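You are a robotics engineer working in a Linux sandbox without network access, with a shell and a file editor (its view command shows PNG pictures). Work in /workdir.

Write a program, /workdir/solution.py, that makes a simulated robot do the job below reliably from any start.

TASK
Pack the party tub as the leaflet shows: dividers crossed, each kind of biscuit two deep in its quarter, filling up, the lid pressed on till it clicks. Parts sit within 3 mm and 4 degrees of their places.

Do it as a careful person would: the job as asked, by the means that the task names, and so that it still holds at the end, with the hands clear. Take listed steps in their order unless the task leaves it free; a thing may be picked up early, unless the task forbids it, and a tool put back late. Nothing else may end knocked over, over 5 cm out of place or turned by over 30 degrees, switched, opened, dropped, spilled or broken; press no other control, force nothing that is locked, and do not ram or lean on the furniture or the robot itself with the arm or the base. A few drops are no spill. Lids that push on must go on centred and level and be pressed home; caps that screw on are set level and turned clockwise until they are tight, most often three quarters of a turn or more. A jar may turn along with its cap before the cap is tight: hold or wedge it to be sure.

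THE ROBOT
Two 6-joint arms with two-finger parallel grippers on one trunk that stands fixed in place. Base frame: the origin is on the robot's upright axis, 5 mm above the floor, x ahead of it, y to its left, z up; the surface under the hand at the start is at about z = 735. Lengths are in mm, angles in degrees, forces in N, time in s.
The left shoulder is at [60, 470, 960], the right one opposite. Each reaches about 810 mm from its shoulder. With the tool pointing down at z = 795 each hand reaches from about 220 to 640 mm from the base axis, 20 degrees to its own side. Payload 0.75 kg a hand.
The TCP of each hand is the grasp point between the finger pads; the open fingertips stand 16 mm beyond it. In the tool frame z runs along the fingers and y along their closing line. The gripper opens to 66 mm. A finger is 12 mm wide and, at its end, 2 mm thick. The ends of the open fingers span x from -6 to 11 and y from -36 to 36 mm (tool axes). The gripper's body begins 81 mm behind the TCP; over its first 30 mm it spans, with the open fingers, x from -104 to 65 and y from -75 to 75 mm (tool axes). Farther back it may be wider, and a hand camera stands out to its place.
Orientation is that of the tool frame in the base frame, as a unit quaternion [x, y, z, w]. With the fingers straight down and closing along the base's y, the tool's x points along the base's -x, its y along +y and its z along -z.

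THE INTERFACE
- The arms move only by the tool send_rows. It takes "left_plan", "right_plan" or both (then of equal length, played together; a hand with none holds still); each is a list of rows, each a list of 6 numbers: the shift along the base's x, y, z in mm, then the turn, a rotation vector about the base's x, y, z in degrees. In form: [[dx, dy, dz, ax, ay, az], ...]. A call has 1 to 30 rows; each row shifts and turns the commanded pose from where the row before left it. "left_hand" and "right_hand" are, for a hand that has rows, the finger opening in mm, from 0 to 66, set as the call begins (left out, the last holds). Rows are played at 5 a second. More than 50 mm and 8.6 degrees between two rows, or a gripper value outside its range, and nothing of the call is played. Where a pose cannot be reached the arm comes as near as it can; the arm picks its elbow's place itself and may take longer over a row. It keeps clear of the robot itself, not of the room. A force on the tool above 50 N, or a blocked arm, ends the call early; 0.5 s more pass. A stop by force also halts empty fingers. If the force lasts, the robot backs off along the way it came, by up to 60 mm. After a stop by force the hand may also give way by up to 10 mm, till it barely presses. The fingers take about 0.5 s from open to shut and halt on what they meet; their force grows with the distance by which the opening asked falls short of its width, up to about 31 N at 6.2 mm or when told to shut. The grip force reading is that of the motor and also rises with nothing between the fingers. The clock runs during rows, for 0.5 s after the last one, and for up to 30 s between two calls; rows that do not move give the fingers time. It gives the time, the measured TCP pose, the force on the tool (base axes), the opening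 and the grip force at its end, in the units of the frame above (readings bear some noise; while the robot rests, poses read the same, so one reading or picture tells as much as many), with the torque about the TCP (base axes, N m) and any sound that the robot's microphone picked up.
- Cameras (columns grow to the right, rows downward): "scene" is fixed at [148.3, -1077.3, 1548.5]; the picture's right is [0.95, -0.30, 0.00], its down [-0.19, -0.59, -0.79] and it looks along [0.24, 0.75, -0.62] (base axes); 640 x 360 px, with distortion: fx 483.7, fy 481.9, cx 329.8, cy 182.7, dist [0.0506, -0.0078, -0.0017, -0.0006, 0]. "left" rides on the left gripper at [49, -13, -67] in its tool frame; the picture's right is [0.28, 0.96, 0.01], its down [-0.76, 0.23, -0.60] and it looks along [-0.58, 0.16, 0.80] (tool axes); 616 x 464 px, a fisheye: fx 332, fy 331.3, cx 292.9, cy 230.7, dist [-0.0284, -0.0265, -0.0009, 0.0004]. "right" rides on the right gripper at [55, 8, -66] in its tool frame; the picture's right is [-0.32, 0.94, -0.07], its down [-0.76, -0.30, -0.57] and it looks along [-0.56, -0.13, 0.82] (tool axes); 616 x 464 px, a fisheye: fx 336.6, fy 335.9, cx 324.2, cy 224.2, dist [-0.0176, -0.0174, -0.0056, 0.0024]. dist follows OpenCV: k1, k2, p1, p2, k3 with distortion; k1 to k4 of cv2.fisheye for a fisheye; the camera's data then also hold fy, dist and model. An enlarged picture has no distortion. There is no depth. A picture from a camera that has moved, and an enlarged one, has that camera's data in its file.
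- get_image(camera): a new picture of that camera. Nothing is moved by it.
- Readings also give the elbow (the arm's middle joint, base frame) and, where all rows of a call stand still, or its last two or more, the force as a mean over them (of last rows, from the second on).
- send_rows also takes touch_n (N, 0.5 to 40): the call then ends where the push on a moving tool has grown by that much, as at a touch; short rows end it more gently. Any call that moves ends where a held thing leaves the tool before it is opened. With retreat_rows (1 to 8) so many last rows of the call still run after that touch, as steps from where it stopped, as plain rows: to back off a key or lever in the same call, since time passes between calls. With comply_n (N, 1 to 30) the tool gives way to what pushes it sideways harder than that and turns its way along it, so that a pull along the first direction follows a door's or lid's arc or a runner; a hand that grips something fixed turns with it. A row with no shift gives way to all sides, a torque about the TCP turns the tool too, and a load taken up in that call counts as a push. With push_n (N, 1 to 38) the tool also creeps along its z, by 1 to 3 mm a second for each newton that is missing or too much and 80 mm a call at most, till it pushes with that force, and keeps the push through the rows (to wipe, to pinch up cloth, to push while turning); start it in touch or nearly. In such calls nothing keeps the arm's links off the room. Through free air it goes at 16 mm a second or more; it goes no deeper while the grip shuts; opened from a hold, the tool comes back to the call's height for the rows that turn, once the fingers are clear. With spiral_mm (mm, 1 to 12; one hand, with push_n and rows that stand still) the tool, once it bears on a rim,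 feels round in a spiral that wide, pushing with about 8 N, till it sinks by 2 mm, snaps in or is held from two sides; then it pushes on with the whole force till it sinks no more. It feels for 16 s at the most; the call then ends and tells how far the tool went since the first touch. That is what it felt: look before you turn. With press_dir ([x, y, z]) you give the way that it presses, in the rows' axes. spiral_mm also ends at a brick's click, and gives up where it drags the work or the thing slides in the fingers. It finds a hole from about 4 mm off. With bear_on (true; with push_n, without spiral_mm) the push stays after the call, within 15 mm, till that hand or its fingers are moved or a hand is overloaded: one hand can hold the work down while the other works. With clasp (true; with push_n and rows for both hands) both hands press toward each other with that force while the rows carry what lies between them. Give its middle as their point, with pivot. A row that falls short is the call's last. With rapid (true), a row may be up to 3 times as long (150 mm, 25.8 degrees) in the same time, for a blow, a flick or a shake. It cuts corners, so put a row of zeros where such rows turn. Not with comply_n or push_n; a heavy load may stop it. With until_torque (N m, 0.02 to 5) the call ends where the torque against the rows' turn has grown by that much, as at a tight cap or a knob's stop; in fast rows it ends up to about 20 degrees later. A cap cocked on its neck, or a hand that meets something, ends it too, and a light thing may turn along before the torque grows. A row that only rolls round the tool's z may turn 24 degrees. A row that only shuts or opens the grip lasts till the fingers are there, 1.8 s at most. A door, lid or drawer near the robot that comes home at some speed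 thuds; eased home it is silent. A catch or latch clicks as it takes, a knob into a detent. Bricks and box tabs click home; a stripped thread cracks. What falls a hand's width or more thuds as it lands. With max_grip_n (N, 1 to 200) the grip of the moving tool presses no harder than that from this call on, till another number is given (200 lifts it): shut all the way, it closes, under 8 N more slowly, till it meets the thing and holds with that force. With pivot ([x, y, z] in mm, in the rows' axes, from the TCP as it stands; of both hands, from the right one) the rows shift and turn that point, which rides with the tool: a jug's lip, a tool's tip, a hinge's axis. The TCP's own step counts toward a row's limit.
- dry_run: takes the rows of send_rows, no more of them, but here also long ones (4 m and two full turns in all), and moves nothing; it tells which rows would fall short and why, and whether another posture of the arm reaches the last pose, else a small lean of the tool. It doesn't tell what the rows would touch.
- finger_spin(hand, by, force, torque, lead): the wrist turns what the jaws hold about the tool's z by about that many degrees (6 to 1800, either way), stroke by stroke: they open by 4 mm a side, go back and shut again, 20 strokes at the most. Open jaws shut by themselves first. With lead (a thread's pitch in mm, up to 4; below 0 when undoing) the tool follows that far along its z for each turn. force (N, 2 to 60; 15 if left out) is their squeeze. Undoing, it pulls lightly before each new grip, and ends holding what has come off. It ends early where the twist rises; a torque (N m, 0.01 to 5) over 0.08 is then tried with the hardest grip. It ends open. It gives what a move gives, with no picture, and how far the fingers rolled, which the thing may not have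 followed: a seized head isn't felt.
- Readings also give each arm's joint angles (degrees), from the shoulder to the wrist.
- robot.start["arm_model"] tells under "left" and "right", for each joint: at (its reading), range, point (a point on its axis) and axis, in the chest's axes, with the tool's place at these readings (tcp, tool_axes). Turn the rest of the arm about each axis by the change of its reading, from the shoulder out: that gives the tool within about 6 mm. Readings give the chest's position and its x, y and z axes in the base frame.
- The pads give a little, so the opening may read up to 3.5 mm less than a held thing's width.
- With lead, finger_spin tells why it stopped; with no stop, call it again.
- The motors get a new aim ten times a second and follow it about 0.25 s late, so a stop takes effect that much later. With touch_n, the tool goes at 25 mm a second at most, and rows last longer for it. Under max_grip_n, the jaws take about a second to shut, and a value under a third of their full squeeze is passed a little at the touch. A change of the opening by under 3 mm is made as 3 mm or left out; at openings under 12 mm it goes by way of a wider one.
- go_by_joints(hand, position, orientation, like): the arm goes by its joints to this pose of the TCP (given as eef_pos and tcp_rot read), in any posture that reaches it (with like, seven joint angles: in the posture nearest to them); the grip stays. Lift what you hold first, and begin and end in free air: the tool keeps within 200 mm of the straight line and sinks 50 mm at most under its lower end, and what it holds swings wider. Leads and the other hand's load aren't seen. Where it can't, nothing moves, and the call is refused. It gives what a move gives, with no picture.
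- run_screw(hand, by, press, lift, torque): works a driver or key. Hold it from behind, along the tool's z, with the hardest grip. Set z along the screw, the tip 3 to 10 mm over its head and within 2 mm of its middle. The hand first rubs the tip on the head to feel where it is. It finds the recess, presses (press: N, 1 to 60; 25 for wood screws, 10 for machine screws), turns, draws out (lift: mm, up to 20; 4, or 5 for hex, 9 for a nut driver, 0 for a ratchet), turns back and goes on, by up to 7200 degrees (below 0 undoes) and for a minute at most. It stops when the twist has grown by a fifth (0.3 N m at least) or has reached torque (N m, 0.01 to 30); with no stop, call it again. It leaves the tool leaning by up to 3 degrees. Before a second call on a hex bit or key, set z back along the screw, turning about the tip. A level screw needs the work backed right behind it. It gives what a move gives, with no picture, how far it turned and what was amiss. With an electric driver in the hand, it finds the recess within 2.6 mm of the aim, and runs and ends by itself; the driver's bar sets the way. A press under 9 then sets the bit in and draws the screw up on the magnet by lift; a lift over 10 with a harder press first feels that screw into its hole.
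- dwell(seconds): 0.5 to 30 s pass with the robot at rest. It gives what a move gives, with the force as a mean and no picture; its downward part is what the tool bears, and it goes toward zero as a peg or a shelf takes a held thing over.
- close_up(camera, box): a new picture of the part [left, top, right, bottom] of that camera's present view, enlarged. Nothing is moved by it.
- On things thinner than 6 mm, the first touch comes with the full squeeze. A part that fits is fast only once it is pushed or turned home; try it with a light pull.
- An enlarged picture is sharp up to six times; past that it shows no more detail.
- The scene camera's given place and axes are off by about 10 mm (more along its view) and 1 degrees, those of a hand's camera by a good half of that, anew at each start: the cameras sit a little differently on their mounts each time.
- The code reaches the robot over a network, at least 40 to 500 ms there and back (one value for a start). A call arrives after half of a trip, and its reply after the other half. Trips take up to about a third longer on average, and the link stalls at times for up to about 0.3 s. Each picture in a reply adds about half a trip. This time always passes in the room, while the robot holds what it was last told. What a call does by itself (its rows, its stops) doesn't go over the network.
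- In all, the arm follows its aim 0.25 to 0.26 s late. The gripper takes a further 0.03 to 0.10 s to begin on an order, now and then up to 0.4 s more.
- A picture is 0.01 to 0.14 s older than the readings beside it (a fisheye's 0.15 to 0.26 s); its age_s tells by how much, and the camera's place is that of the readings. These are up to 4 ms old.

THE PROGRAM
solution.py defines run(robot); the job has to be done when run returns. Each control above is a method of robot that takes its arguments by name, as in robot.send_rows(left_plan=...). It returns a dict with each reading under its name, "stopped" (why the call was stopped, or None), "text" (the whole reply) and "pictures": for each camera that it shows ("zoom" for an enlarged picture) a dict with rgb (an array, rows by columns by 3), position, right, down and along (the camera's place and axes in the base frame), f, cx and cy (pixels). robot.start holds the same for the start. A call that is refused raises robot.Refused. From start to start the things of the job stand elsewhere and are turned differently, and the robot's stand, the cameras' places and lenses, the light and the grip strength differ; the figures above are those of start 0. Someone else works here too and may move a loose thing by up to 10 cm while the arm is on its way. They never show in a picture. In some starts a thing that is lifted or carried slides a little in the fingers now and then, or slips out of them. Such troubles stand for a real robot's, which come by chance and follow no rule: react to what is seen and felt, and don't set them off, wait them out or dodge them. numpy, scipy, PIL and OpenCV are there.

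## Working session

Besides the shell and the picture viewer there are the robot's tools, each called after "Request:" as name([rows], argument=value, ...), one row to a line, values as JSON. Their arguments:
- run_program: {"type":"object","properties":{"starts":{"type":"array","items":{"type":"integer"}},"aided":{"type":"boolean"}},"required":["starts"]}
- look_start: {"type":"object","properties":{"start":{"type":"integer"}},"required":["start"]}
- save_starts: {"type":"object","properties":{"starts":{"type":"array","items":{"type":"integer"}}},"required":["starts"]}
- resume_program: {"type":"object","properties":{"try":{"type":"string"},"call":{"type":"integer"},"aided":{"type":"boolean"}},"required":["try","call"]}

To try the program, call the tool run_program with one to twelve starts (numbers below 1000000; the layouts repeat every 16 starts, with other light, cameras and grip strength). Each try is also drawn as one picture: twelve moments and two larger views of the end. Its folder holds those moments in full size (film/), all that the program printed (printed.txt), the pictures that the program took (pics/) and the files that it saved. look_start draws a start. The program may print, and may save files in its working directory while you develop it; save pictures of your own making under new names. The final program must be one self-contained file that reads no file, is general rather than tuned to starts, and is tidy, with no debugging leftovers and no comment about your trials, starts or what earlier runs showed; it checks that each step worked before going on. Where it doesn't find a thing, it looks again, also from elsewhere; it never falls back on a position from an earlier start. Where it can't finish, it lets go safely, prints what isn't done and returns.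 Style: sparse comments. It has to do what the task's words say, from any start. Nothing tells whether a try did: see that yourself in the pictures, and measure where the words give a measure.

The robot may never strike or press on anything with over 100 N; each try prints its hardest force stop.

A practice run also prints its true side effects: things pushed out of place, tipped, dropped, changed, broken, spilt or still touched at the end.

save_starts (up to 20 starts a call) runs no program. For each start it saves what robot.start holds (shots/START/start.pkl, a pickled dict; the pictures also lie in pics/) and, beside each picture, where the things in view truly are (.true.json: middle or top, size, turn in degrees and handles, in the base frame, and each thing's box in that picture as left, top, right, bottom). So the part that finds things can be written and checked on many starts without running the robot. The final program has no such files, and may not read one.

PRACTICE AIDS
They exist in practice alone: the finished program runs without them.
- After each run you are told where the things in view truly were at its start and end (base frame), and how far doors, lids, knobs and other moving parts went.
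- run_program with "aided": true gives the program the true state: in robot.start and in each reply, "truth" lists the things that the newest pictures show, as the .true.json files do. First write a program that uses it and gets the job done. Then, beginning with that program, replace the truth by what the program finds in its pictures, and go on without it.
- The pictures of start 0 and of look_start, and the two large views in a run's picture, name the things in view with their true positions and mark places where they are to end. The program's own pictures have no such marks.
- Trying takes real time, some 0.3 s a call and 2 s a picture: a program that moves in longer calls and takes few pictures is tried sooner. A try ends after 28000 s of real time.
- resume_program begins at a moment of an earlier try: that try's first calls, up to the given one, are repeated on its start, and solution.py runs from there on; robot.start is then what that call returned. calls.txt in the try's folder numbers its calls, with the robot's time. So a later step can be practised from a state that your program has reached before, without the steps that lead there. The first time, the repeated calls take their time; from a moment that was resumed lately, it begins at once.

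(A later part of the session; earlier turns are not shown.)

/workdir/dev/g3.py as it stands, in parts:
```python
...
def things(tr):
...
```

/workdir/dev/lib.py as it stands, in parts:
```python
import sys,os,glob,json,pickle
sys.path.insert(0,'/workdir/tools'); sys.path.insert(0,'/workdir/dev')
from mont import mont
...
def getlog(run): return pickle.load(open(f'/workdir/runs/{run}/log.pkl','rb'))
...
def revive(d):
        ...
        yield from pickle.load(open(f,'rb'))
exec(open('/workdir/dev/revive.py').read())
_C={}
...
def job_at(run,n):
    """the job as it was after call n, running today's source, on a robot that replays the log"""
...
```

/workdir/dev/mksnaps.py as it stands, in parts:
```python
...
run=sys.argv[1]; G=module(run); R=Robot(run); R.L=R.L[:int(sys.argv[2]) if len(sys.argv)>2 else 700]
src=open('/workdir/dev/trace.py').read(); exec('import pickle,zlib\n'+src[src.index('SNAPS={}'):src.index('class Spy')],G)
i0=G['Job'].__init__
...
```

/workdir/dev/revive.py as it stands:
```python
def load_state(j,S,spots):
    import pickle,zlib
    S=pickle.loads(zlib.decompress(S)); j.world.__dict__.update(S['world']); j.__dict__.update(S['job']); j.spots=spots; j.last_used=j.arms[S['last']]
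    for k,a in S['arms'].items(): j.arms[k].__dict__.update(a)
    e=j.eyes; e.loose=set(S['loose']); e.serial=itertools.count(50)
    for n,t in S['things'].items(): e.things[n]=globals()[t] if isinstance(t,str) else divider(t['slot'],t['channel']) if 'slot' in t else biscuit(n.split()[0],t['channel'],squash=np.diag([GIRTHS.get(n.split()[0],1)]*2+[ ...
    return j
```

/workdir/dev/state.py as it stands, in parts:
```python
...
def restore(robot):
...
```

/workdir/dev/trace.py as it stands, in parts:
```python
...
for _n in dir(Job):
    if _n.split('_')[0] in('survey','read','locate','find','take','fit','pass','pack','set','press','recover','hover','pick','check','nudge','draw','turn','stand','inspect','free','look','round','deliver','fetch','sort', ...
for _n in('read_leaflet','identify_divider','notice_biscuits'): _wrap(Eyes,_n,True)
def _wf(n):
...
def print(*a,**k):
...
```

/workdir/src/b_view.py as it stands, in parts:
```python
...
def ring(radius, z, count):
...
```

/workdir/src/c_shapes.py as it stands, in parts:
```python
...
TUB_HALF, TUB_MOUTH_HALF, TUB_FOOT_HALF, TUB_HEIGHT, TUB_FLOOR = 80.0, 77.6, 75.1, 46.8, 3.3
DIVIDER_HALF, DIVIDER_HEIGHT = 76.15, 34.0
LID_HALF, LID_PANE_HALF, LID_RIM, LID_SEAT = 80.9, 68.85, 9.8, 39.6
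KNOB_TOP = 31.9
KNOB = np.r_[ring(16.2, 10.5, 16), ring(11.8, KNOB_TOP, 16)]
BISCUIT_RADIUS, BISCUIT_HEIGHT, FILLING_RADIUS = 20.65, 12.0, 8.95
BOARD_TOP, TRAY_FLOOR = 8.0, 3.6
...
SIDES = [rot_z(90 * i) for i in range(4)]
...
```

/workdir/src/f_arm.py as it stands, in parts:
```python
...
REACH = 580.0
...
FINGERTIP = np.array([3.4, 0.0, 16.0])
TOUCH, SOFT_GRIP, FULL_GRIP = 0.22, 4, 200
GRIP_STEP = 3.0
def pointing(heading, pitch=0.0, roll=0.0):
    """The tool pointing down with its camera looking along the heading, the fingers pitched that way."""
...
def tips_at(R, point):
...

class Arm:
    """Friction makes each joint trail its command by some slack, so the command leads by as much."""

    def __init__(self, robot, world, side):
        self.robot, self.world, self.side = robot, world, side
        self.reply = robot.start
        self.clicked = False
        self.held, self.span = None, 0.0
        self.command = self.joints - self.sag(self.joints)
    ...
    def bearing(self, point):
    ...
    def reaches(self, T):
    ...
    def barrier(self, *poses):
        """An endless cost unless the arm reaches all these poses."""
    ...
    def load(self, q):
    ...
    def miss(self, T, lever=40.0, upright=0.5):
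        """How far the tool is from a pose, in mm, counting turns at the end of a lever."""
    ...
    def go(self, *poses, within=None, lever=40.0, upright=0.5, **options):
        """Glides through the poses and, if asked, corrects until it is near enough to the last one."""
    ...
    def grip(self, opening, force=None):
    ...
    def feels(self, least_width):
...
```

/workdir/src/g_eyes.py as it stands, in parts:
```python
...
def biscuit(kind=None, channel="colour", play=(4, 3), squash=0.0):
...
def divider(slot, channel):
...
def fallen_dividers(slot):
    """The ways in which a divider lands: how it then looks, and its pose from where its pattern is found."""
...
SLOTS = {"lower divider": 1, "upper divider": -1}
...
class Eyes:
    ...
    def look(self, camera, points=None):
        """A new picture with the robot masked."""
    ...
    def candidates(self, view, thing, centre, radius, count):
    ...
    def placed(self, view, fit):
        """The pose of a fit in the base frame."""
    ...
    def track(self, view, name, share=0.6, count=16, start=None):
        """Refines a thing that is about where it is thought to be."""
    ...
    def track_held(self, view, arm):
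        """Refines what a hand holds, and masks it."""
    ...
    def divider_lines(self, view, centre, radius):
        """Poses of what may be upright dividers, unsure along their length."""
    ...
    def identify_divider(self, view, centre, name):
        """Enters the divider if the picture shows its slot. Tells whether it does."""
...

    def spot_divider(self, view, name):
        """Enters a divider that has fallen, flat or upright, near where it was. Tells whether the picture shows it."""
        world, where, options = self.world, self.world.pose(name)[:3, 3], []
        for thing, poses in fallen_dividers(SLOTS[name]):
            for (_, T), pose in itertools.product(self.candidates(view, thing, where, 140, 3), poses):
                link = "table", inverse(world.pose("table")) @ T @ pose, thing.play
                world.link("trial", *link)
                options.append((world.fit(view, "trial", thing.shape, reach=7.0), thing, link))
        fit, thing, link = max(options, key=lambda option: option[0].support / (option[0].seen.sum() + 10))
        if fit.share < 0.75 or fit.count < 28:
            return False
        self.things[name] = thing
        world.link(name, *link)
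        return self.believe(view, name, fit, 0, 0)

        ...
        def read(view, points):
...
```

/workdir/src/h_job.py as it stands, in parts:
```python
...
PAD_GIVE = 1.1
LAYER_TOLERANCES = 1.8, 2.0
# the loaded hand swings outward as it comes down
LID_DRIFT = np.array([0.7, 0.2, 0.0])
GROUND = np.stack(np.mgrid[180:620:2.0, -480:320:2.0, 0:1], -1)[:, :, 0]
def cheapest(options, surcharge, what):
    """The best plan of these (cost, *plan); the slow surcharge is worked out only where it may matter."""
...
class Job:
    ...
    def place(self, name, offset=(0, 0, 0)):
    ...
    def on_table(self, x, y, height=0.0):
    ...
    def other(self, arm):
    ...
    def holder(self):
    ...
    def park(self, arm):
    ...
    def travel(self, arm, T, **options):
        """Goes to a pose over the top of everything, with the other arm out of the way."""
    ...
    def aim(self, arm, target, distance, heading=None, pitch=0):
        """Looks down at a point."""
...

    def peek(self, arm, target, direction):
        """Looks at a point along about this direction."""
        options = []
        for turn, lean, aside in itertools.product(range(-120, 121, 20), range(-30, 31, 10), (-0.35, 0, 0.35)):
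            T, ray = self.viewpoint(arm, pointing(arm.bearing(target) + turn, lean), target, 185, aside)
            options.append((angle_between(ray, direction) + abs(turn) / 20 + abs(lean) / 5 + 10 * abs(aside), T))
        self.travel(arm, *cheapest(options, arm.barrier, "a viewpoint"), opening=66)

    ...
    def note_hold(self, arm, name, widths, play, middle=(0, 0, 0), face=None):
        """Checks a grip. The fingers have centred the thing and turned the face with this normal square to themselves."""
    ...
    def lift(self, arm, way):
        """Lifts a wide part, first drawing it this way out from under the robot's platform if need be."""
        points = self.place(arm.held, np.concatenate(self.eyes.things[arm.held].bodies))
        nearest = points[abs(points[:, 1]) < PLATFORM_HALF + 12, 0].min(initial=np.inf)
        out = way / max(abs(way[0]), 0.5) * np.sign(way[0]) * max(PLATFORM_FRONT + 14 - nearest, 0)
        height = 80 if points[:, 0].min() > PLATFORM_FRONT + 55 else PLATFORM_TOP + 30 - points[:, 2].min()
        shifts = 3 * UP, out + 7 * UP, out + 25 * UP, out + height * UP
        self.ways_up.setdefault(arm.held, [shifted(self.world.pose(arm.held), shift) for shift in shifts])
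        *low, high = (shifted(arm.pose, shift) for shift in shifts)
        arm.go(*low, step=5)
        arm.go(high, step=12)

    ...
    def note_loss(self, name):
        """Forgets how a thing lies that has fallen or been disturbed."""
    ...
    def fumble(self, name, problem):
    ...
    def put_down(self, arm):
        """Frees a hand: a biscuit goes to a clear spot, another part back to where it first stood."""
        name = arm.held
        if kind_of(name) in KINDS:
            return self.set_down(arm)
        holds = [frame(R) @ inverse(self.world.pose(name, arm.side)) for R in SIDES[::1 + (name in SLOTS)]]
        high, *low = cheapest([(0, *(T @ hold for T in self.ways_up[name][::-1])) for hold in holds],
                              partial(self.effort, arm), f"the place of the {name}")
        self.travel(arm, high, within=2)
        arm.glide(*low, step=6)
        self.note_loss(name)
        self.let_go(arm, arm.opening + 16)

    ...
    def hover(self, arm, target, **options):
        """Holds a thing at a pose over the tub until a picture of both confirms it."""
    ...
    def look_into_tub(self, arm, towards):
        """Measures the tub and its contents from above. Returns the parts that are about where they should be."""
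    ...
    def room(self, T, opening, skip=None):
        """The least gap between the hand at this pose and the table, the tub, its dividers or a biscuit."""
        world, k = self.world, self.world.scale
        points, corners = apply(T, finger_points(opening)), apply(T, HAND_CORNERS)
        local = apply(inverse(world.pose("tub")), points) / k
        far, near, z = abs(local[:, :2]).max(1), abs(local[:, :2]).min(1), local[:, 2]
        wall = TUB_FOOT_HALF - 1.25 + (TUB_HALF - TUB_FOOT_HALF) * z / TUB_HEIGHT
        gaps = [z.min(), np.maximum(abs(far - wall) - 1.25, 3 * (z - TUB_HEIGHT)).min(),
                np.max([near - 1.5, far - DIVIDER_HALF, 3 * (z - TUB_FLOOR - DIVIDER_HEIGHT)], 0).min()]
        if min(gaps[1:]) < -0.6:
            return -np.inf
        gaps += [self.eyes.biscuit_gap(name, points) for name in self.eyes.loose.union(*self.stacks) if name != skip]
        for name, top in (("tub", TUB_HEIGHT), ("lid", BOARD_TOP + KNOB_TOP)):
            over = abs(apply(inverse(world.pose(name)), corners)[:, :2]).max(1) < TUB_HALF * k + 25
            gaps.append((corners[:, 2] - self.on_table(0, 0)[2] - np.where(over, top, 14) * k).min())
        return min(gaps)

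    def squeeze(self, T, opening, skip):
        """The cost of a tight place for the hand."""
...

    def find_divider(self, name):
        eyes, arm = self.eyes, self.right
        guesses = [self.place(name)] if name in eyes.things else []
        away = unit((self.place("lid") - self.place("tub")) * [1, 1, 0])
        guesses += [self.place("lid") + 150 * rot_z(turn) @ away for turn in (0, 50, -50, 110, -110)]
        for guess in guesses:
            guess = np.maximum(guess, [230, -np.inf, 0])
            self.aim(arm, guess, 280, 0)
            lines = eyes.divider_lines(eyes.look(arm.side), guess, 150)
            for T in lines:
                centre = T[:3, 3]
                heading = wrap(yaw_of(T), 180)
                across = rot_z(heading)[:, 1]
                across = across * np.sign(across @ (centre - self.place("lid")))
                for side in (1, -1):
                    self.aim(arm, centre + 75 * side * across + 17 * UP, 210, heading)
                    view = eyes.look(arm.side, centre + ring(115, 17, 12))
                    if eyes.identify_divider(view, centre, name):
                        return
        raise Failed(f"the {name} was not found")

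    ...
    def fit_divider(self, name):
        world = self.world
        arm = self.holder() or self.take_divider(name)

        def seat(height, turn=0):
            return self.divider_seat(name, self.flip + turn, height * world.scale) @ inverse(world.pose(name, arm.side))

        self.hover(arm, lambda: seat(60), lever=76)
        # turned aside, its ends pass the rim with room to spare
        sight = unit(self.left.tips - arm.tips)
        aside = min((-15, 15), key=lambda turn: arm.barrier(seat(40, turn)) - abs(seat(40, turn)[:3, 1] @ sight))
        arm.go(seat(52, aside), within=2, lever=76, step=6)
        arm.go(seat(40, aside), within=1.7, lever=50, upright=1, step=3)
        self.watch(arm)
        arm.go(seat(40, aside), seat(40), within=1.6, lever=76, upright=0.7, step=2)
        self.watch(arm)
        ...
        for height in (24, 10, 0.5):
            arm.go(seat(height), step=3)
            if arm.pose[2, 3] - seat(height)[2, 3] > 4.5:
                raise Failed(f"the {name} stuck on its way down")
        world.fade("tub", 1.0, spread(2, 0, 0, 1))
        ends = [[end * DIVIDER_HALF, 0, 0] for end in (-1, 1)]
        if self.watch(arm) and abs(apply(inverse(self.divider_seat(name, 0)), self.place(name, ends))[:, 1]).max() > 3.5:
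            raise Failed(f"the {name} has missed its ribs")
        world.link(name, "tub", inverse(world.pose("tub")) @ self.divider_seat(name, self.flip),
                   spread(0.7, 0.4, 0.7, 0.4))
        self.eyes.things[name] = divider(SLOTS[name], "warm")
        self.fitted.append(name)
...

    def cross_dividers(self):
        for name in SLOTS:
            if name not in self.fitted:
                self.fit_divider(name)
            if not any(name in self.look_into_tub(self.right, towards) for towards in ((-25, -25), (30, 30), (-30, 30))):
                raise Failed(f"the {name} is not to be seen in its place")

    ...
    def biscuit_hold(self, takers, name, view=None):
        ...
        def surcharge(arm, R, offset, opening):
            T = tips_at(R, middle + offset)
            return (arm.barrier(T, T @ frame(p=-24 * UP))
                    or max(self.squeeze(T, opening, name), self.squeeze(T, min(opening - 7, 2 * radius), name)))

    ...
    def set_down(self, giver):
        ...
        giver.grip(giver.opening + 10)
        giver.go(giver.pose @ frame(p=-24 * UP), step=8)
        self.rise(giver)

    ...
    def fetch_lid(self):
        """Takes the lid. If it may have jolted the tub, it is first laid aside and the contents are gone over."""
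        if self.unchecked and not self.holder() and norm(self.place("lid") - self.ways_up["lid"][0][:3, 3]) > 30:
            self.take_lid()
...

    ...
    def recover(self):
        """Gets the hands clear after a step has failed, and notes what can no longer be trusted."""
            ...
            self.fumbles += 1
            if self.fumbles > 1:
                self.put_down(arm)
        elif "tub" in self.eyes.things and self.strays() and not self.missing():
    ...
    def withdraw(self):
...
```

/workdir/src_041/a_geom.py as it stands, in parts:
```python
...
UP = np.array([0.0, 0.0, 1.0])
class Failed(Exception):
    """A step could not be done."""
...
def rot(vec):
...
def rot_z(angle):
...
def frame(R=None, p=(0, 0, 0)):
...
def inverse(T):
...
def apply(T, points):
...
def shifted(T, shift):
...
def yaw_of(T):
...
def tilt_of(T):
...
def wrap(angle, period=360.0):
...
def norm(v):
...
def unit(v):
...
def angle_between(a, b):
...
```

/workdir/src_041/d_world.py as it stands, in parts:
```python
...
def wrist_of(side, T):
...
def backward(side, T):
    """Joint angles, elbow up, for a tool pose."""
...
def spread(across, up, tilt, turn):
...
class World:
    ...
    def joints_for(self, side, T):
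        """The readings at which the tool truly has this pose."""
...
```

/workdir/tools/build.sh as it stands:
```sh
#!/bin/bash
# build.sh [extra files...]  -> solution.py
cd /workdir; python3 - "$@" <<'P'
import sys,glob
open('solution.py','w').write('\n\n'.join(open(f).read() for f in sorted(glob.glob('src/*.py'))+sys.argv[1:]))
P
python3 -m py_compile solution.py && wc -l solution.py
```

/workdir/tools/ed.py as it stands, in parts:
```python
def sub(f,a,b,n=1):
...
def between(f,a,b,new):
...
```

```bash
cd /workdir && cat tools/ed.py && cat > /tmp/e1.py <<'EOF'
import sys; sys.path.insert(0,'/workdir/tools')
from ed import *
H='/workdir/src/h_job.py'; G='/workdir/src/g_eyes.py'
s=open(H).read()
a=s.index('    def find_divider(self, name):'); b=s.index('        self.hover(arm, lambda: seat(60), lever=76)')
s=s[:a]+'''    def side_views(self, T):
        """Pictures of a divider at about this pose from either side, first from the one away from the lid."""
        centre, heading = T[:3, 3], wrap(yaw_of(T), 180)
        across = rot_z(heading)[:, 1]
        across = across * np.sign(across @ (centre - self.place("lid")))
        for side in (1, -1):
            self.aim(self.right, centre + 75 * side * across + 17 * UP, 210, heading)
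            yield self.eyes.look("right", centre + ring(115, 17, 12))

    def find_divider(self, name):
        """Finds a divider that stands on the board beside the lid."""
        eyes, arm = self.eyes, self.right
        guesses = [self.place(name)] if name in eyes.things else []
        away = unit((self.place("lid") - self.place("tub")) * [1, 1, 0])
        guesses += [self.place("lid") + 150 * rot_z(turn) @ away for turn in (0, 50, -50, 110, -110)]
        for guess in guesses:
            guess = np.maximum(guess, [230, -np.inf, 0])
            self.aim(arm, guess, 280, 0)
            for T in eyes.divider_lines(eyes.look(arm.side), guess, 150):
                if any(eyes.identify_divider(view, T[:3, 3], name) for view in self.side_views(T)):
                    return
        raise Failed(f"the {name} was not found")

    def find_fallen_divider(self, name):
        """Looks for a divider along the way that it was carried. Tells whether it is there."""
        eyes, arm, (other,) = self.eyes, self.right, set(SLOTS) - {name}
        stops = [self.place(name)]
        if name in self.ways_up:
            stops = np.linspace(stops[0], self.ways_up[name][-1][0][:3, 3], 3)
        if other not in eyes.things:
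            self.find_divider(other)
        for slant, stop in itertools.product([-UP, *ring(0.5, -1, 3)], stops):
            stop = self.on_table(max(stop[0], 260), stop[1], 15)
            self.peek(arm, stop, unit(slant), 270)
            if eyes.spot_divider(eyes.look(arm.side), name, other, stop) and sum(
                    eyes.track(view, name, 0.7, 30) for view in self.side_views(self.world.pose(name))):
                return True
        return False

    def divider_seat(self, name, flip, height=0.0):
        turn = 90 * (SLOTS[name] > 0) + flip
        return self.world.pose("tub") @ frame(rot_z(turn), (TUB_FLOOR * self.world.scale + height) * UP)

    def effort(self, arm, *poses):
        """A cost for how far the wrist has to twist for these poses, endless if one is out of reach."""
        return arm.barrier(*poses) + sum(abs(self.world.joints_for(arm.side, T)[5]) for T in poses) / 35

    def way_round(self, name, hold):
        """(effort, flip) for the better way to seat a divider in this hold."""
        return min((self.effort(self.right, self.divider_seat(name, flip) @ hold), flip) for flip in (0, 180))

    def seating_holds(self, name, turns, least_pitch):
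        """(cost, hold) on a divider's top edge; beyond the slot, so that the camera keeps it in view."""
        tips = [22, 0, DIVIDER_HEIGHT * self.world.scale - 13]
        for turn, pitch in itertools.product(turns, range(least_pitch, 31, 5)):
            hold = tips_at(pointing(turn, pitch), rot_z(turn) @ tips)
            yield abs(pitch) + self.way_round(name, hold)[0], hold

    def take_upright(self, name):
        world, arm = self.world, self.right
        hold, = cheapest(self.seating_holds(name, (0, 180), -20), lambda T: self.effort(arm, world.pose(name) @ T), f"the {name}")

        def grasp(height):
            return shifted(world.pose(name) @ hold, height * UP)

        self.travel(arm, grasp(30), within=2, opening=20)
        if not self.eyes.track(self.eyes.look(arm.side), name, 0.45, 8):
            raise Failed(f"the {name} has moved")
        arm.go(grasp(20), within=1.5)
        arm.go(grasp(0), within=1.2, step=5)
        self.eyes.track(self.eyes.look(arm.side), name, 0.45, 6)
        if arm.miss(grasp(0)) > 1.2:
            arm.go(grasp(0), within=1.2)
        arm.grip(0, FULL_GRIP)
        self.note_hold(arm, name, DIVIDER_SPANS, [1.2, 0.12, 1.5, 0.25, 0.4, 0.3], face=[0, 1, 0])
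        self.eyes.track_held(self.eyes.look(arm.side), arm)

    def take_flat(self, name):
        """Takes a divider that lies flat by its long edges, the fingertips bearing on what it lies on."""
        world, arm, width = self.world, self.right, DIVIDER_HEIGHT * self.world.scale
        face = frame(rot([-90 * np.sign(world.pose(name)[2, 1]), 0, 0]), width / 2 * UP)

        def grasp(turn, pitch, along, height):
            return world.pose(name) @ face @ tips_at(pointing(turn, pitch), rot_z(turn) @ [along, 0, height])

        plan = cheapest([(pitch + 12 * rank, turn, pitch, along) for turn in (0, 180) for pitch in range(0, 31, 5)
                         for rank, along in enumerate(np.roll([-16, 16, -40], self.fumbles))],
                        lambda *plan: self.effort(arm, grasp(*plan, 0)) + self.squeeze(grasp(*plan, 2), width + 10, None),
                        f"the {name}")
        self.travel(arm, grasp(*plan, 30), within=2, opening=width + 10)
        if not self.eyes.track(self.eyes.look(arm.side), name):
            raise Failed(f"the {name} has moved")
        arm.go(grasp(*plan, 7), within=1.3, upright=1, step=6)
        arm.go(grasp(*plan, -4), step=2, in_touch=True)
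        arm.grip(0, EDGE_GRIP)
        self.note_hold(arm, name, (width - 6, width + 3), spread(1.5, 1.5, 1, 1), DIVIDER_HEIGHT / 2 * UP, UP)

    def take_divider(self, name):
        if not ((self.fumbles or name in self.ways_up) and self.find_fallen_divider(name)):
            self.find_divider(name)
        (self.take_upright if tilt_of(self.world.pose(name)) < 45 else self.take_flat)(name)
        self.eyes.things[name] = divider(SLOTS[name], "any")
        self.lift(self.right, self.world.pose(name)[:3, 0])

    def hand_over(self, giver, holds):
        """Has the other hand take a divider by its faces, in the best of these (cost, hold)."""
        world, taker, name, options = self.world, self.other(giver), giver.held, []
        for (cost, hold), heading, pitch, y in itertools.product(holds, (100, 90, 110), (40, 50, 60), (-20, 30, -70)):
            grips = {giver: world.pose(giver.side, name), taker: hold}
            T = tips_at(pointing(heading, pitch), self.on_table(400, y, 170)) @ inverse(grips[self.right])
            options.append((cost + abs(tilt_of(T @ grips[giver]) - tilt_of(T @ hold)) / 5, T @ grips[giver], T @ hold, hold))
        offer, _, hold = cheapest(
            options, lambda A, B, _: self.effort(giver, A, backed(A, 70)) + self.effort(taker, B, backed(B, 70)), "the other hand")
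        giver.go(shifted(giver.pose, (offer[2, 3] - giver.pose[2, 3]) * UP), offer, within=2.5, step=20)
        taker.go(backed(world.pose(name) @ hold, 70), opening=36)
        taker.go(backed(world.pose(name) @ hold, 25), within=2)
        taker.go(world.pose(name) @ hold, within=2, step=6)
        taker.grip(0, FULL_GRIP)
        taken = taker.opening < DIVIDER_SPANS[1] and taker.feels(DIVIDER_SPANS[0])
        if taken:
            self.note_hold(taker, name, DIVIDER_SPANS, [3, 0.12, 3, 0.25, 2, 0.3], face=[0, 1, 0])
        free = giver if taken else taker
        free.held = None
        free.grip(56)
        free.go(backed(free.pose, 70), step=10)
        if not taken:
            raise Failed(f"the {taker.side} hand missed the {name}")

    def turn_upright(self, name):
        """Changes a hold on a divider's edges for one on its faces, by way of the left hand."""
        world = self.world
        if self.right.held and self.right.span > DIVIDER_SPANS[1]:
            end = frame(rot_z(180 * (world.pose("right", name)[0, 0] > 0)), DIVIDER_HEIGHT / 2 * world.scale * UP)
            self.hand_over(self.right, [(0, end @ tips_at(pointing(180, 90) @ R, [DIVIDER_HALF * world.scale - 16, 0, 0]))
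                                        for R in SIDES[::2]])
        if self.left.held:
            self.hand_over(self.left, self.seating_holds(name, [180 * (world.pose("left", name)[0, 3] < 0)], 0))
            self.park(self.left)
            self.right.go(frame(pointing(90), self.right.pose[:3, 3]))

    def fit_divider(self, name):
        world, arm = self.world, self.right
        if not self.holder():
            self.take_divider(name)
        self.turn_upright(name)
        _, flip = self.way_round(name, world.pose(arm.side, name))

        def seat(height, turn=0):
            return self.divider_seat(name, flip + turn, height * world.scale) @ world.pose(arm.side, name)

'''+s[b:]
open(H,'w').write(s)
sub(H,'''        world.link(name, "tub", inverse(world.pose("tub")) @ self.divider_seat(name, self.flip),
                   spread(0.7, 0.4, 0.7, 0.4))''','''        world.link(name, "tub", inverse(world.pose("tub")) @ self.divider_seat(name, flip), spread(0.7, 0.4, 0.7, 0.4))''')
sub(H,'''        for name in SLOTS:
            if name not in self.fitted:
                self.fit_divider(name)
            if not any(name in self.look_into_tub(self.right, towards) for towards in ((-25, -25), (30, 30), (-30, 30))):
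                raise Failed(f"the {name} is not to be seen in its place")''','''        for name in list(SLOTS)[len(self.fitted):]:
            self.fit_divider(name)
            if not any(name in self.look_into_tub(self.right, towards) for towards in ((-25, -25), (30, 30), (-30, 30))):
                self.fumble(self.fitted.pop(), f"the {name} is not to be seen in its place")''')
sub(H,'''    def peek(self, arm, target, direction):''','''    def peek(self, arm, target, direction, distance=185):''')
sub(H,'''pointing(arm.bearing(target) + turn, lean), target, 185, aside)''','''pointing(arm.bearing(target) + turn, lean), target, distance, aside)''')
sub(H,'''        self.ways_up.setdefault(arm.held, [shifted(self.world.pose(arm.held), shift) for shift in shifts])''','''        self.ways_up.setdefault(arm.held, []).append([shifted(self.world.pose(arm.held), shift) for shift in shifts])''')
sub(H,'''        holds = [frame(R) @ inverse(self.world.pose(name, arm.side)) for R in SIDES[::1 + (name in SLOTS)]]
        high, *low = cheapest([(0, *(T @ hold for T in self.ways_up[name][::-1])) for hold in holds],
                              partial(self.effort, arm), f"the place of the {name}")''','''        holds = [frame(R) @ self.world.pose(arm.side, name) for R in SIDES[::1 + (name in SLOTS)]]
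        high, *low = cheapest([(100 * rank, *(T @ hold for T in way[::-1])) for rank, way in enumerate(self.ways_up[name])
                               for hold in holds if tilt_of(way[0] @ hold) > 135], partial(self.effort, arm), f"the place of the {name}")''')
sub(H,'''self.ways_up["lid"][0][:3, 3]''','''self.ways_up["lid"][0][0][:3, 3]''')
sub(H,'''        far, near, z = abs(local[:, :2]).max(1), abs(local[:, :2]).min(1), local[:, 2]''','''        far, near, z = abs(local[:, :2]).max(1), abs(local[:, :len(self.fitted)]).min(1, initial=np.inf), local[:, 2]''')
sub(H,'''        for name, top in (("tub", TUB_HEIGHT), ("lid", BOARD_TOP + KNOB_TOP)):''','''        local = apply(inverse(world.pose("lid")), points) / k
        gaps.append(np.maximum(norm(local[:, :2]) - KNOB_RADIUS, local[:, 2] - KNOB_TOP).min())
        for name, top in (("tub", TUB_HEIGHT), ("lid", BOARD_TOP + KNOB_TOP)):''')
sub(H,'''and the table, the tub, its dividers or a biscuit."""''','''and the table or the parts on it."""''')
sub(H,'''LAYER_TOLERANCES = 1.8, 2.0
''','''LAYER_TOLERANCES = 1.8, 2.0
DIVIDER_SPANS = 0.8, 6.0
''')
sub(H,'arm.barrier(T, T @ frame(p=-24 * UP))','arm.barrier(T, backed(T, 24))')
sub(H,'giver.go(giver.pose @ frame(p=-24 * UP), step=8)','giver.go(backed(giver.pose, 24), step=8)')
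sub(H,'''            if self.fumbles > 1:
                self.put_down(arm)''','''            if self.fumbles > (3 if arm.held in SLOTS else 1):
                self.put_down(arm)''')
C='/workdir/src/c_shapes.py'
sub(C,'''KNOB_TOP = 31.9
KNOB = np.r_[ring(16.2, 10.5, 16)''','''KNOB_RADIUS, KNOB_TOP = 16.2, 31.9
KNOB = np.r_[ring(KNOB_RADIUS, 10.5, 16)''')
F='/workdir/src/f_arm.py'
sub(F,'TOUCH, SOFT_GRIP, FULL_GRIP = 0.22, 4, 200','TOUCH, SOFT_GRIP, EDGE_GRIP, FULL_GRIP = 0.22, 4, 12, 200')
sub(F,'''class Arm:''','''def backed(T, distance):
    return T @ frame(p=-distance * UP)


class Arm:''')
sub(G,'''    def spot_divider(self, view, name):
        """Enters a divider that has fallen, flat or upright, near where it was. Tells whether the picture shows it."""
        world, where, options = self.world, self.world.pose(name)[:3, 3], []
        for thing, poses in fallen_dividers(SLOTS[name]):
            for (_, T), pose in itertools.product(self.candidates(view, thing, where, 140, 3), poses):
                link = "table", inverse(world.pose("table")) @ T @ pose, thing.play
                world.link("trial", *link)
                options.append((world.fit(view, "trial", thing.shape, reach=7.0), thing, link))
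        fit, thing, link = max(options, key=lambda option: option[0].support / (option[0].seen.sum() + 10))
        if fit.share < 0.75 or fit.count < 28:
            return False
''','''    def spot_divider(self, view, name, other, centre):
        """Enters a divider that has landed, flat or upright, near a point. Tells whether the picture shows it."""
        world, options = self.world, []
        for thing, poses in fallen_dividers(SLOTS[name]):
            for (_, T), pose in itertools.product(self.candidates(view, thing, centre, 150, 4), poses):
                link = "table", inverse(world.pose("table")) @ T @ pose, thing.play
                world.link("trial", *link)
                fit = world.fit(view, "trial", thing.shape, reach=7.0)
                apart = abs(apply(inverse(world.pose(other)) @ self.placed(view, fit), fit.points)[:, 1]).max()
                if fit.share >= 0.75 and fit.count >= 38 and apart > 12:
                    options.append((fit, thing, link))
        if not options:
            return False
        fit, thing, link = max(options, key=lambda option: option[0].support / (option[0].seen.sum() + 10))
''')
sub('/workdir/dev/revive.py',"divider(t['slot'],t['channel']) if 'slot' in t","(divider(t['slot'],t['channel']) if 'channel' in t else fallen_dividers(t['slot'])[1][0]) if 'slot' in t")
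sub('/workdir/dev/trace.py',"'note','close')","'note','close','hand')")
sub('/workdir/dev/trace.py',"('read_leaflet','identify_divider','notice_biscuits')","('read_leaflet','identify_divider','notice_biscuits','spot_divider')")
EOF
python3 /tmp/e1.py; grep -n "class Fit" -A75 src/b_view.py
```

```text
def sub(f,a,b,n=1):
    s=open(f).read(); assert s.count(a)>=1,(f,a); open(f,'w').write(s.replace(a,b) if n==0 else s.replace(a,b,n))
def between(f,a,b,new):
    s=open(f).read(); i=s.index(a); j=s.index(b,i+1) if b else len(s); open(f,'w').write(s[:i]+new+s[j:])
145:class Fit:
146-    """The pose, in the camera's frame, that lays a shape's outline on the picture's edges."""
147-
148-    def __init__(self, view, shape, start, expected, spread, reach):
149-        stiffness = np.linalg.inv(spread)
150-        self.pose = start
151-        while True:
152-            outline = shape(inverse(self.pose)[:3, 3])
153-            points = np.concatenate([pieces[:, 0] for _, pieces, _ in outline])
154-            roughness = np.concatenate([np.full(len(pieces), rough) for _, pieces, rough in outline])
155-            placed = apply(self.pose, points)
156-            moves = np.stack([view.project(placed + 0.1 * e) - view.project(placed) for e in np.eye(3)], 2) * 10
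157-            inside = (abs(view.project(placed) / view.size - 0.5) < 0.5).all(1)
158-            per_mm = np.median(np.sqrt((moves[inside] ** 2).sum((1, 2)) / 2)) if inside.any() else 1.0
159-            search = np.clip(reach * per_mm, 2.0, 40.0)
160-            edges = [find_edges(view, c, apply(self.pose, p), search) for c, p, _ in outline]
161-            pixels, normals, seen, found = (np.concatenate(column) for column in zip(*edges))
162-            gradient = np.einsum("ni,nij->nj", normals, moves)
163-            noise = np.hypot(0.35, roughness * norm(gradient))
164-            jacobian = np.c_[gradient, np.radians(np.cross(placed - self.pose[:3, 3], gradient))]
165-            # neighbouring pieces share their errors
166-            weight = found / noise ** 2 * min(1.0, 24 / max(found.sum(), 1))
167-            for _ in range(5):
168-                miss = ((view.project(apply(self.pose, points)) - pixels) * normals).sum(1) * found
169-                robust = weight / (1 + (miss / np.maximum(1.5 * noise, search / 4)) ** 2)
170-                self.information = jacobian.T @ (jacobian * robust[:, None])
171-                self.pull = jacobian.T @ (robust * miss)
172-                step = -np.linalg.solve(self.information + stiffness,
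173-                                        self.pull + stiffness @ difference(self.pose, expected))
174-                self.pose = nudged(self.pose, step)
175-                self.pull += self.information @ step
176-            if reach < 0.8:
177-                break
178-            reach *= 0.65
179-        self.points, self.seen = points, seen
180-        self.matched = found & (abs(miss) < 2.5 * noise)
181-        self.count = int(self.matched.sum())
182-        self.support = float((found / (1 + (miss / (1.5 * noise)) ** 2)).sum())
183-        self.share = self.count / max(seen.sum(), 1)
184-        away = difference(self.pose, expected)
185-        self.surprise = float(np.sqrt(away @ stiffness @ away))
```

```bash
cd /workdir && cat > /tmp/t.py <<'EOF'
exec(open('/workdir/dev/lib.py').read())
j=job_at('043_start100',34); w=j.world
np.set_printoptions(precision=0)
for P in ((400,-20,170),(400,0,170),(380,0,170),(400,30,170)):
  for h in (95,100,105):
    out=[]
    for p,pr in ((0,40),(0,45),(15,50),(30,60)):
        G=tips_at(pointing(h,pr),j.on_table(*P)); A=G@inverse(tips_at(pointing(0,p),[22,0,4]))
        s=f"R{int(j.right.reaches(G))}{int(j.right.reaches(backed(G,70)))} L"
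        for r in (0,90,180,270):
            B=A@tips_at(pointing(180,90)@rot_z(r),[60,0,0]); s+=f"{int(j.left.reaches(B))}{int(j.left.reaches(backed(B,70)))} "
        out.append(s)
    print(P,h,out,backward('right',G)[3:],backward('left',B)[3:])
EOF
python3 /tmp/t.py
```

```text
(400, -20, 170) 95 ['R11 L11 00 11 11 ', 'R11 L11 01 11 11 ', 'R11 L11 00 11 11 ', 'R11 L00 00 00 00 '] [  79.   49. -113.] [-87.  38.  23.]
(400, -20, 170) 100 ['R11 L11 00 11 11 ', 'R11 L11 11 11 11 ', 'R11 L11 00 11 11 ', 'R11 L00 00 00 00 '] [  75.   54. -112.] [-93.  33.  25.]
(400, -20, 170) 105 ['R11 L11 00 11 11 ', 'R11 L11 11 11 11 ', 'R11 L11 00 01 01 ', 'R11 L00 00 00 00 '] [  72.   59. -112.] [-101.   27.   29.]
(400, 0, 170) 95 ['R11 L11 00 11 11 ', 'R11 L11 00 11 11 ', 'R11 L11 10 11 11 ', 'R11 L01 00 00 01 '] [  79.   47. -111.] [-87.  40.  25.]
(400, 0, 170) 100 ['R11 L11 00 11 11 ', 'R11 L11 11 11 11 ', 'R11 L11 10 11 11 ', 'R11 L00 00 00 00 '] [  75.   53. -110.] [-93.  34.  27.]
(400, 0, 170) 105 ['R11 L11 00 11 11 ', 'R11 L11 11 11 11 ', 'R11 L01 00 01 01 ', 'R11 L00 00 00 00 '] [  72.   58. -109.] [-101.   29.   31.]
(380, 0, 170) 95 ['R11 L11 00 11 11 ', 'R11 L11 00 11 11 ', 'R11 L11 10 11 11 ', 'R01 L00 00 00 00 '] [  81.   46. -113.] [-90.  38.  27.]
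(380, 0, 170) 100 ['R11 L11 00 11 11 ', 'R11 L11 11 11 11 ', 'R11 L01 00 01 01 ', 'R11 L00 00 00 00 '] [  77.   51. -112.] [-97.  33.  30.]
(380, 0, 170) 105 ['R11 L11 00 11 11 ', 'R11 L11 11 11 11 ', 'R11 L01 00 01 01 ', 'R11 L00 00 00 00 '] [  73.   56. -111.] [-106.   28.   35.]
(400, 30, 170) 95 ['R11 L11 00 11 11 ', 'R11 L11 00 11 11 ', 'R11 L11 11 11 11 ', 'R11 L01 01 01 01 '] [  77.   45. -106.] [-87.  42.  28.]
(400, 30, 170) 100 ['R11 L11 00 11 11 ', 'R11 L11 00 11 11 ', 'R11 L11 00 01 11 ', 'R11 L00 00 00 00 '] [  74.   51. -106.] [-94.  37.  30.]
(400, 30, 170) 105 ['R11 L11 00 11 11 ', 'R11 L11 11 11 11 ', 'R11 L01 00 01 01 ', 'R11 L00 00 00 00 '] [  71.   57. -105.] [-101.   32.   34.]
```

```bash
cd /workdir && grep -c "hand_over" src/h_job.py && cat > /tmp/t.py <<'EOF'
exec(open('/workdir/dev/lib.py').read())
j=job_at('043_start100',34); w=j.world
np.set_printoptions(precision=0)
L=getlog('043_start100'); print([x['range'] for x in L[0][2]['arm_model']['right']['joints']] if 'joints' in L[0][2]['arm_model']['right'] else L[0][2]['arm_model']['right'])
def margin(side,T):
    q=backward(side,T); return min(80-abs(q[3]),q[4]-10,120-q[4],(REACH-norm(wrist_of(side,T)))/3)
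for p in (0,15,25):
  res=[]
  for x,y,z,h,pr,roll in itertools.product((330,380,430,480),(-100,-50,0,50,100),(130,170,220),range(80,131,10),range(30,76,5),(0,)):
    G=tips_at(pointing(h,pr,roll),j.on_table(x,y,z)); A=G@inverse(tips_at(pointing(0,p),[22,0,4])); B=A@tips_at(pointing(180,90),[60,0,0])
    res.append((round(min(margin('right',G),margin('right',backed(G,70)),margin('left',B),margin('left',backed(B,70))),1),x,y,z,h,pr))
  print(p,[tuple(float(a) for a in r) for r in sorted(res)[::-1][:6]])
EOF
python3 /tmp/t.py
```

```text
3
{'at': [55.95, 37.18, 0.0, 43.26, 0.09, 100.55, 55.86], 'range': [[-175.0, 175.0], [-104.0, 70.0], [0.0, 0.0], [2.0, 178.0], [-175.0, 175.0], [-105.0, 126.0], [-175.0, 175.0]], 'point': [[60.0, -470.0, -48.0], [60.0, -470.0, 0.0], [60.0, -470.0, 0.0], [188.1, -280.5, 203.1], [298.5, -117.1, 236.3], [353.7, -35.4, 252.9], [352.6, -36.8, 148.1]], 'axis': [[0.0, 0.0, 1.0], [-0.8285, 0.5599, 0.0], [0.0, 0.0, 0.0], [-0.8285, 0.5599, 0.0], [0.5522, 0.817, 0.1661], [-0.8287, 0.5597, 0.0016], [-0.0109, -0.0134, -0.9999]], 'slides': [False, False, False, False, False, False, False], 'tcp': [351.6, -38.1, 53.2], 'tool_axes': [[-0.9999, -0.001, 0.0102], [-0.0011, 0.9999, -0.0134], [-0.0101, -0.0134, -0.9999]]}
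0 [(34.3, 380.0, 0.0, 220.0, 90.0, 45.0), (29.1, 330.0, -50.0, 220.0, 90.0, 45.0), (29.0, 330.0, 50.0, 220.0, 90.0, 45.0), (28.9, 380.0, -50.0, 220.0, 90.0, 40.0), (28.8, 330.0, 0.0, 220.0, 90.0, 45.0), (27.8, 330.0, -100.0, 220.0, 90.0, 40.0)]
15 [(22.3, 430.0, 50.0, 220.0, 80.0, 55.0), (22.1, 430.0, -100.0, 220.0, 100.0, 50.0), (21.3, 430.0, -50.0, 220.0, 90.0, 50.0), (21.2, 430.0, -50.0, 220.0, 100.0, 50.0), (20.9, 330.0, -100.0, 220.0, 130.0, 60.0), (20.6, 430.0, 0.0, 220.0, 80.0, 50.0)]
25 [(16.8, 330.0, -100.0, 220.0, 130.0, 65.0), (15.7, 480.0, -50.0, 220.0, 90.0, 55.0), (15.7, 380.0, -100.0, 220.0, 130.0, 65.0), (15.4, 480.0, -100.0, 220.0, 100.0, 55.0), (15.1, 430.0, -100.0, 220.0, 120.0, 65.0), (15.0, 480.0, -50.0, 220.0, 100.0, 60.0)]
```

```bash
cd /workdir && cat > /tmp/t.py <<'EOF'
exec(open('/workdir/dev/lib.py').read())
j=job_at('043_start100',34); w=j.world
np.set_printoptions(precision=0)
for P in ((420,-20,240),(420,0,270),(400,0,300)):
  for h in (90,):
    out=[]
    for p,pr in ((0,45),(15,50),(30,60)):
        G=tips_at(pointing(h,pr),j.on_table(*P)); A=G@inverse(tips_at(pointing(0,p),[22,0,4]))
        s=f"R{int(j.right.reaches(G))}{int(j.right.reaches(backed(G,70)))} L"
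        for r in (0,90,180,270):
            B=A@tips_at(pointing(180,90)@rot_z(r),[60,0,0]); s+=f"{int(j.left.reaches(B))}{int(j.left.reaches(backed(B,70)))} "
        print(P,p,s,backward('right',G)[3:],backward('left',B)[3:])
EOF
python3 /tmp/t.py
```

```text
(420, -20, 240) 0 R11 L11 11 11 11  [ 44.  51. -71.] [-42.  55. -23.]
(420, -20, 240) 15 R11 L11 00 11 11  [ 53.  49. -80.] [-59.  49.  -5.]
(420, -20, 240) 30 R11 L11 00 11 11  [ 71.  47. -97.] [-69.  48.   4.]
(420, 0, 270) 0 R11 L11 11 11 11  [ 40.  55. -64.] [-41.  59. -24.]
(420, 0, 270) 15 R11 L11 00 11 11  [ 48.  52. -72.] [-57.  53.  -8.]
(420, 0, 270) 30 R11 L11 00 11 11  [ 66.  48. -89.] [-66.  51.   1.]
(400, 0, 300) 0 R11 L11 11 11 11  [ 38.  57. -60.] [-39.  60. -28.]
(400, 0, 300) 15 R11 L11 00 11 11  [ 45.  53. -67.] [-54.  53. -13.]
(400, 0, 300) 30 R11 L11 00 11 11  [ 63.  48. -84.] [-63.  52.  -4.]
```

```bash
cd /workdir && cat > /tmp/e2.py <<'EOF'
import sys; sys.path.insert(0,'/workdir/tools')
from ed import *
H='/workdir/src/h_job.py'
between(H,'        for (cost, hold), heading, pitch, y in itertools','        offer, _, hold = cheapest(','''        for cost, hold in holds:
            grips = {giver: world.pose(giver.side, name), taker: hold}
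            lean = angle_between(grips[giver][:3, 2], hold[:3, 2]) / 2
            T = tips_at(pointing(90, lean), self.on_table(420, 0, 270)) @ inverse(grips[self.right])
            options.append((cost, T @ grips[giver], T @ hold, hold))
''')
EOF
python3 /tmp/e2.py
cat > dev/x.py <<'EOF'
def run(robot):
    job=restore(robot); name='lower divider'; job.ways_up={n:[w] for n,w in job.ways_up.items()}
    job.note_loss(name)
    for i in range(3):
        try:
            if i: job.recover()
            job.cross_dividers(); break
        except (Failed,robot.Refused) as p: print(p)
    job.withdraw()
_ho=Job.note_hold
def _nh(s,arm,name,*a,**k):
    _ho(s,arm,name,*a,**k)
    if s.other(arm).held:
        s.eyes.look('left'); s.eyes.look('right'); s.eyes.robot.get_image(camera='scene')
Job.note_hold=_nh
EOF
python3 - <<'EOF'
import pickle
for r in range(100,108): print(r,[k for k in pickle.load(open(f'/workdir/runs/043_start{r}/snaps.pkl','rb')) if k!='spots' and 28<k<42])
EOF
python3 tools/resume.py 043_start100 34; tools/build.sh dev/state.py dev/x.py dev/trace.py; sed -n 30,40p runs/043_start100/calls.txt
```

```text
100 [29, 34, 35, 36, 37, 38, 39, 40, 41]
101 [29, 34, 35, 36, 37, 38, 39, 40, 41]
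102 [29, 30, 31, 36, 37, 38, 39, 40, 41]
103 [31, 32, 37, 38, 39, 40, 41]
104 [29, 30, 35, 36, 37, 38, 39, 40, 41]
105 [29, 30, 31, 36, 37, 38, 39, 40, 41]
106 [29, 30, 31, 32, 37, 38, 39, 40, 41]
107 [29, 34, 35, 36, 37, 38, 39, 40, 41]
[[], [], [], []] {'pandan biscuit 4', 'pandan biscuit 3', 'butter biscuit 6', 'strawberry biscuit 8', 'chocolate biscuit 1', 'strawberry biscuit 2', 'butter biscuit 5', 'chocolate biscuit 7'} [None, None]
2610 solution.py
30 57.3 s send_rows
31 59.4 s send_rows
32 60.7 s send_rows
33 64.8 s send_rows
34 69.0 s send_rows
35 69.1 s get_image
36 71.2 s send_rows
37 71.4 s get_image
38 75.6 s send_rows
39 75.8 s get_image
40 82.1 s send_rows
```

```bash
cd /workdir && sed -i "s/    job.note_loss(name)/    job.eyes.stand(name,divider(1,'pale'),job.world.pose('tub'))/" dev/x.py && tools/build.sh dev/state.py dev/x.py dev/trace.py
```

```text
2610 solution.py
```

Request:
resume_program(try="043_start100", call=34, aided=true)

```text
start 100: the program ran to its end; ended at 282 s after 117 calls; force stops 0; side effects: none; picture: runs/044_start100/film.png
truly, at the start (base frame, mm): party tub middle [422.0, -43.0, 761.0], turned -99.0 degrees; tub divider middle [411.0, -379.0, 763.0], turned -166.0 degrees; tub divider middle [423.0, -417.0, 763.0], turned -168.0 degrees; chocolate biscuit middle [423.0, 273.0, 749.0], turned -60.0 degrees; chocolate biscuit middle [352.0, 113.0, 749.0], turned -87.0 degrees; pandan biscuit middle [360.0, 262.0, 749.0], turned -174.0 degrees; pandan biscuit middle [435.0, 133.0, 749.0], turned -25.0 degrees; strawberry biscuit middle [354.0, 178.0, 749.0], turned 18.0 degrees; strawberry biscuit middle [459.0, 323.0, 749.0], turned 61.0 degrees; butter biscuit middle [426.0, 186.0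, 749.0], turned 48.0 degrees; butter biscuit middle [365.0, 317.0, 749.0], turned -104.0 degrees; tub lid middle [388.0, -271.0, 762.0], turned 23.0 degrees; biscuit tray middle [403.0, 224.0, 744.0], turned -91.0 degrees; lid board middle [394.0, -314.0, 748.0], turned -76.0 degrees; lower bearing block middle [543.0, 363.0, 748.0], turned -88.0 degrees; lower bearing block middle [475.0, 448.0, 748.0], turned -47.0 degrees
truly, at the end (base frame, mm): party tub middle [424.0, -42.0, 761.0], turned -99.0 degrees; tub divider middle [424.0, -42.0, 759.0], turned 81.0 degrees; tub divider middle [424.0, -41.0, 759.0], turned 171.0 degrees; chocolate biscuit middle [423.0, 273.0, 749.0], turned -60.0 degrees; chocolate biscuit middle [352.0, 113.0, 749.0], turned -87.0 degrees; pandan biscuit middle [360.0, 262.0, 749.0], turned -174.0 degrees; pandan biscuit middle [435.0, 133.0, 749.0], turned -25.0 degrees; strawberry biscuit middle [354.0, 178.0, 749.0], turned 18.0 degrees; strawberry biscuit middle [459.0, 323.0, 749.0], turned 61.0 degrees; butter biscuit middle [426.0, 186.0, 749.0], turned 48.0 degrees; butter biscuit middle [365.0, 317.0, 749.0], turned -104.0 degrees; tub lid middle [388.0, -271.0, 762.0], turned 23.0 degrees; lower bearing block middle [475.0, 448.0, 748.0], turned -47.0 degrees; lid board middle [394.0, -314.0, 748.0], turned -76.0 degrees; middle bearing block middle [569.0, 430.0, 760.0], turned -115.0 degrees; lower bearing block middle [543.0, 363.0, 748.0], turned -88.0 degrees
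```

```bash
cd /workdir && cat runs/044_start100/printed.txt; grep -v "fit .* trial" runs/044_start100/trace.txt | awk '/upper divider/{exit} {print}' | cut -c1-170 | head -90
```

```text
[4] == fit_divider lower divider
[4] == take_divider lower divider
[4] == find_fallen_divider lower divider
```

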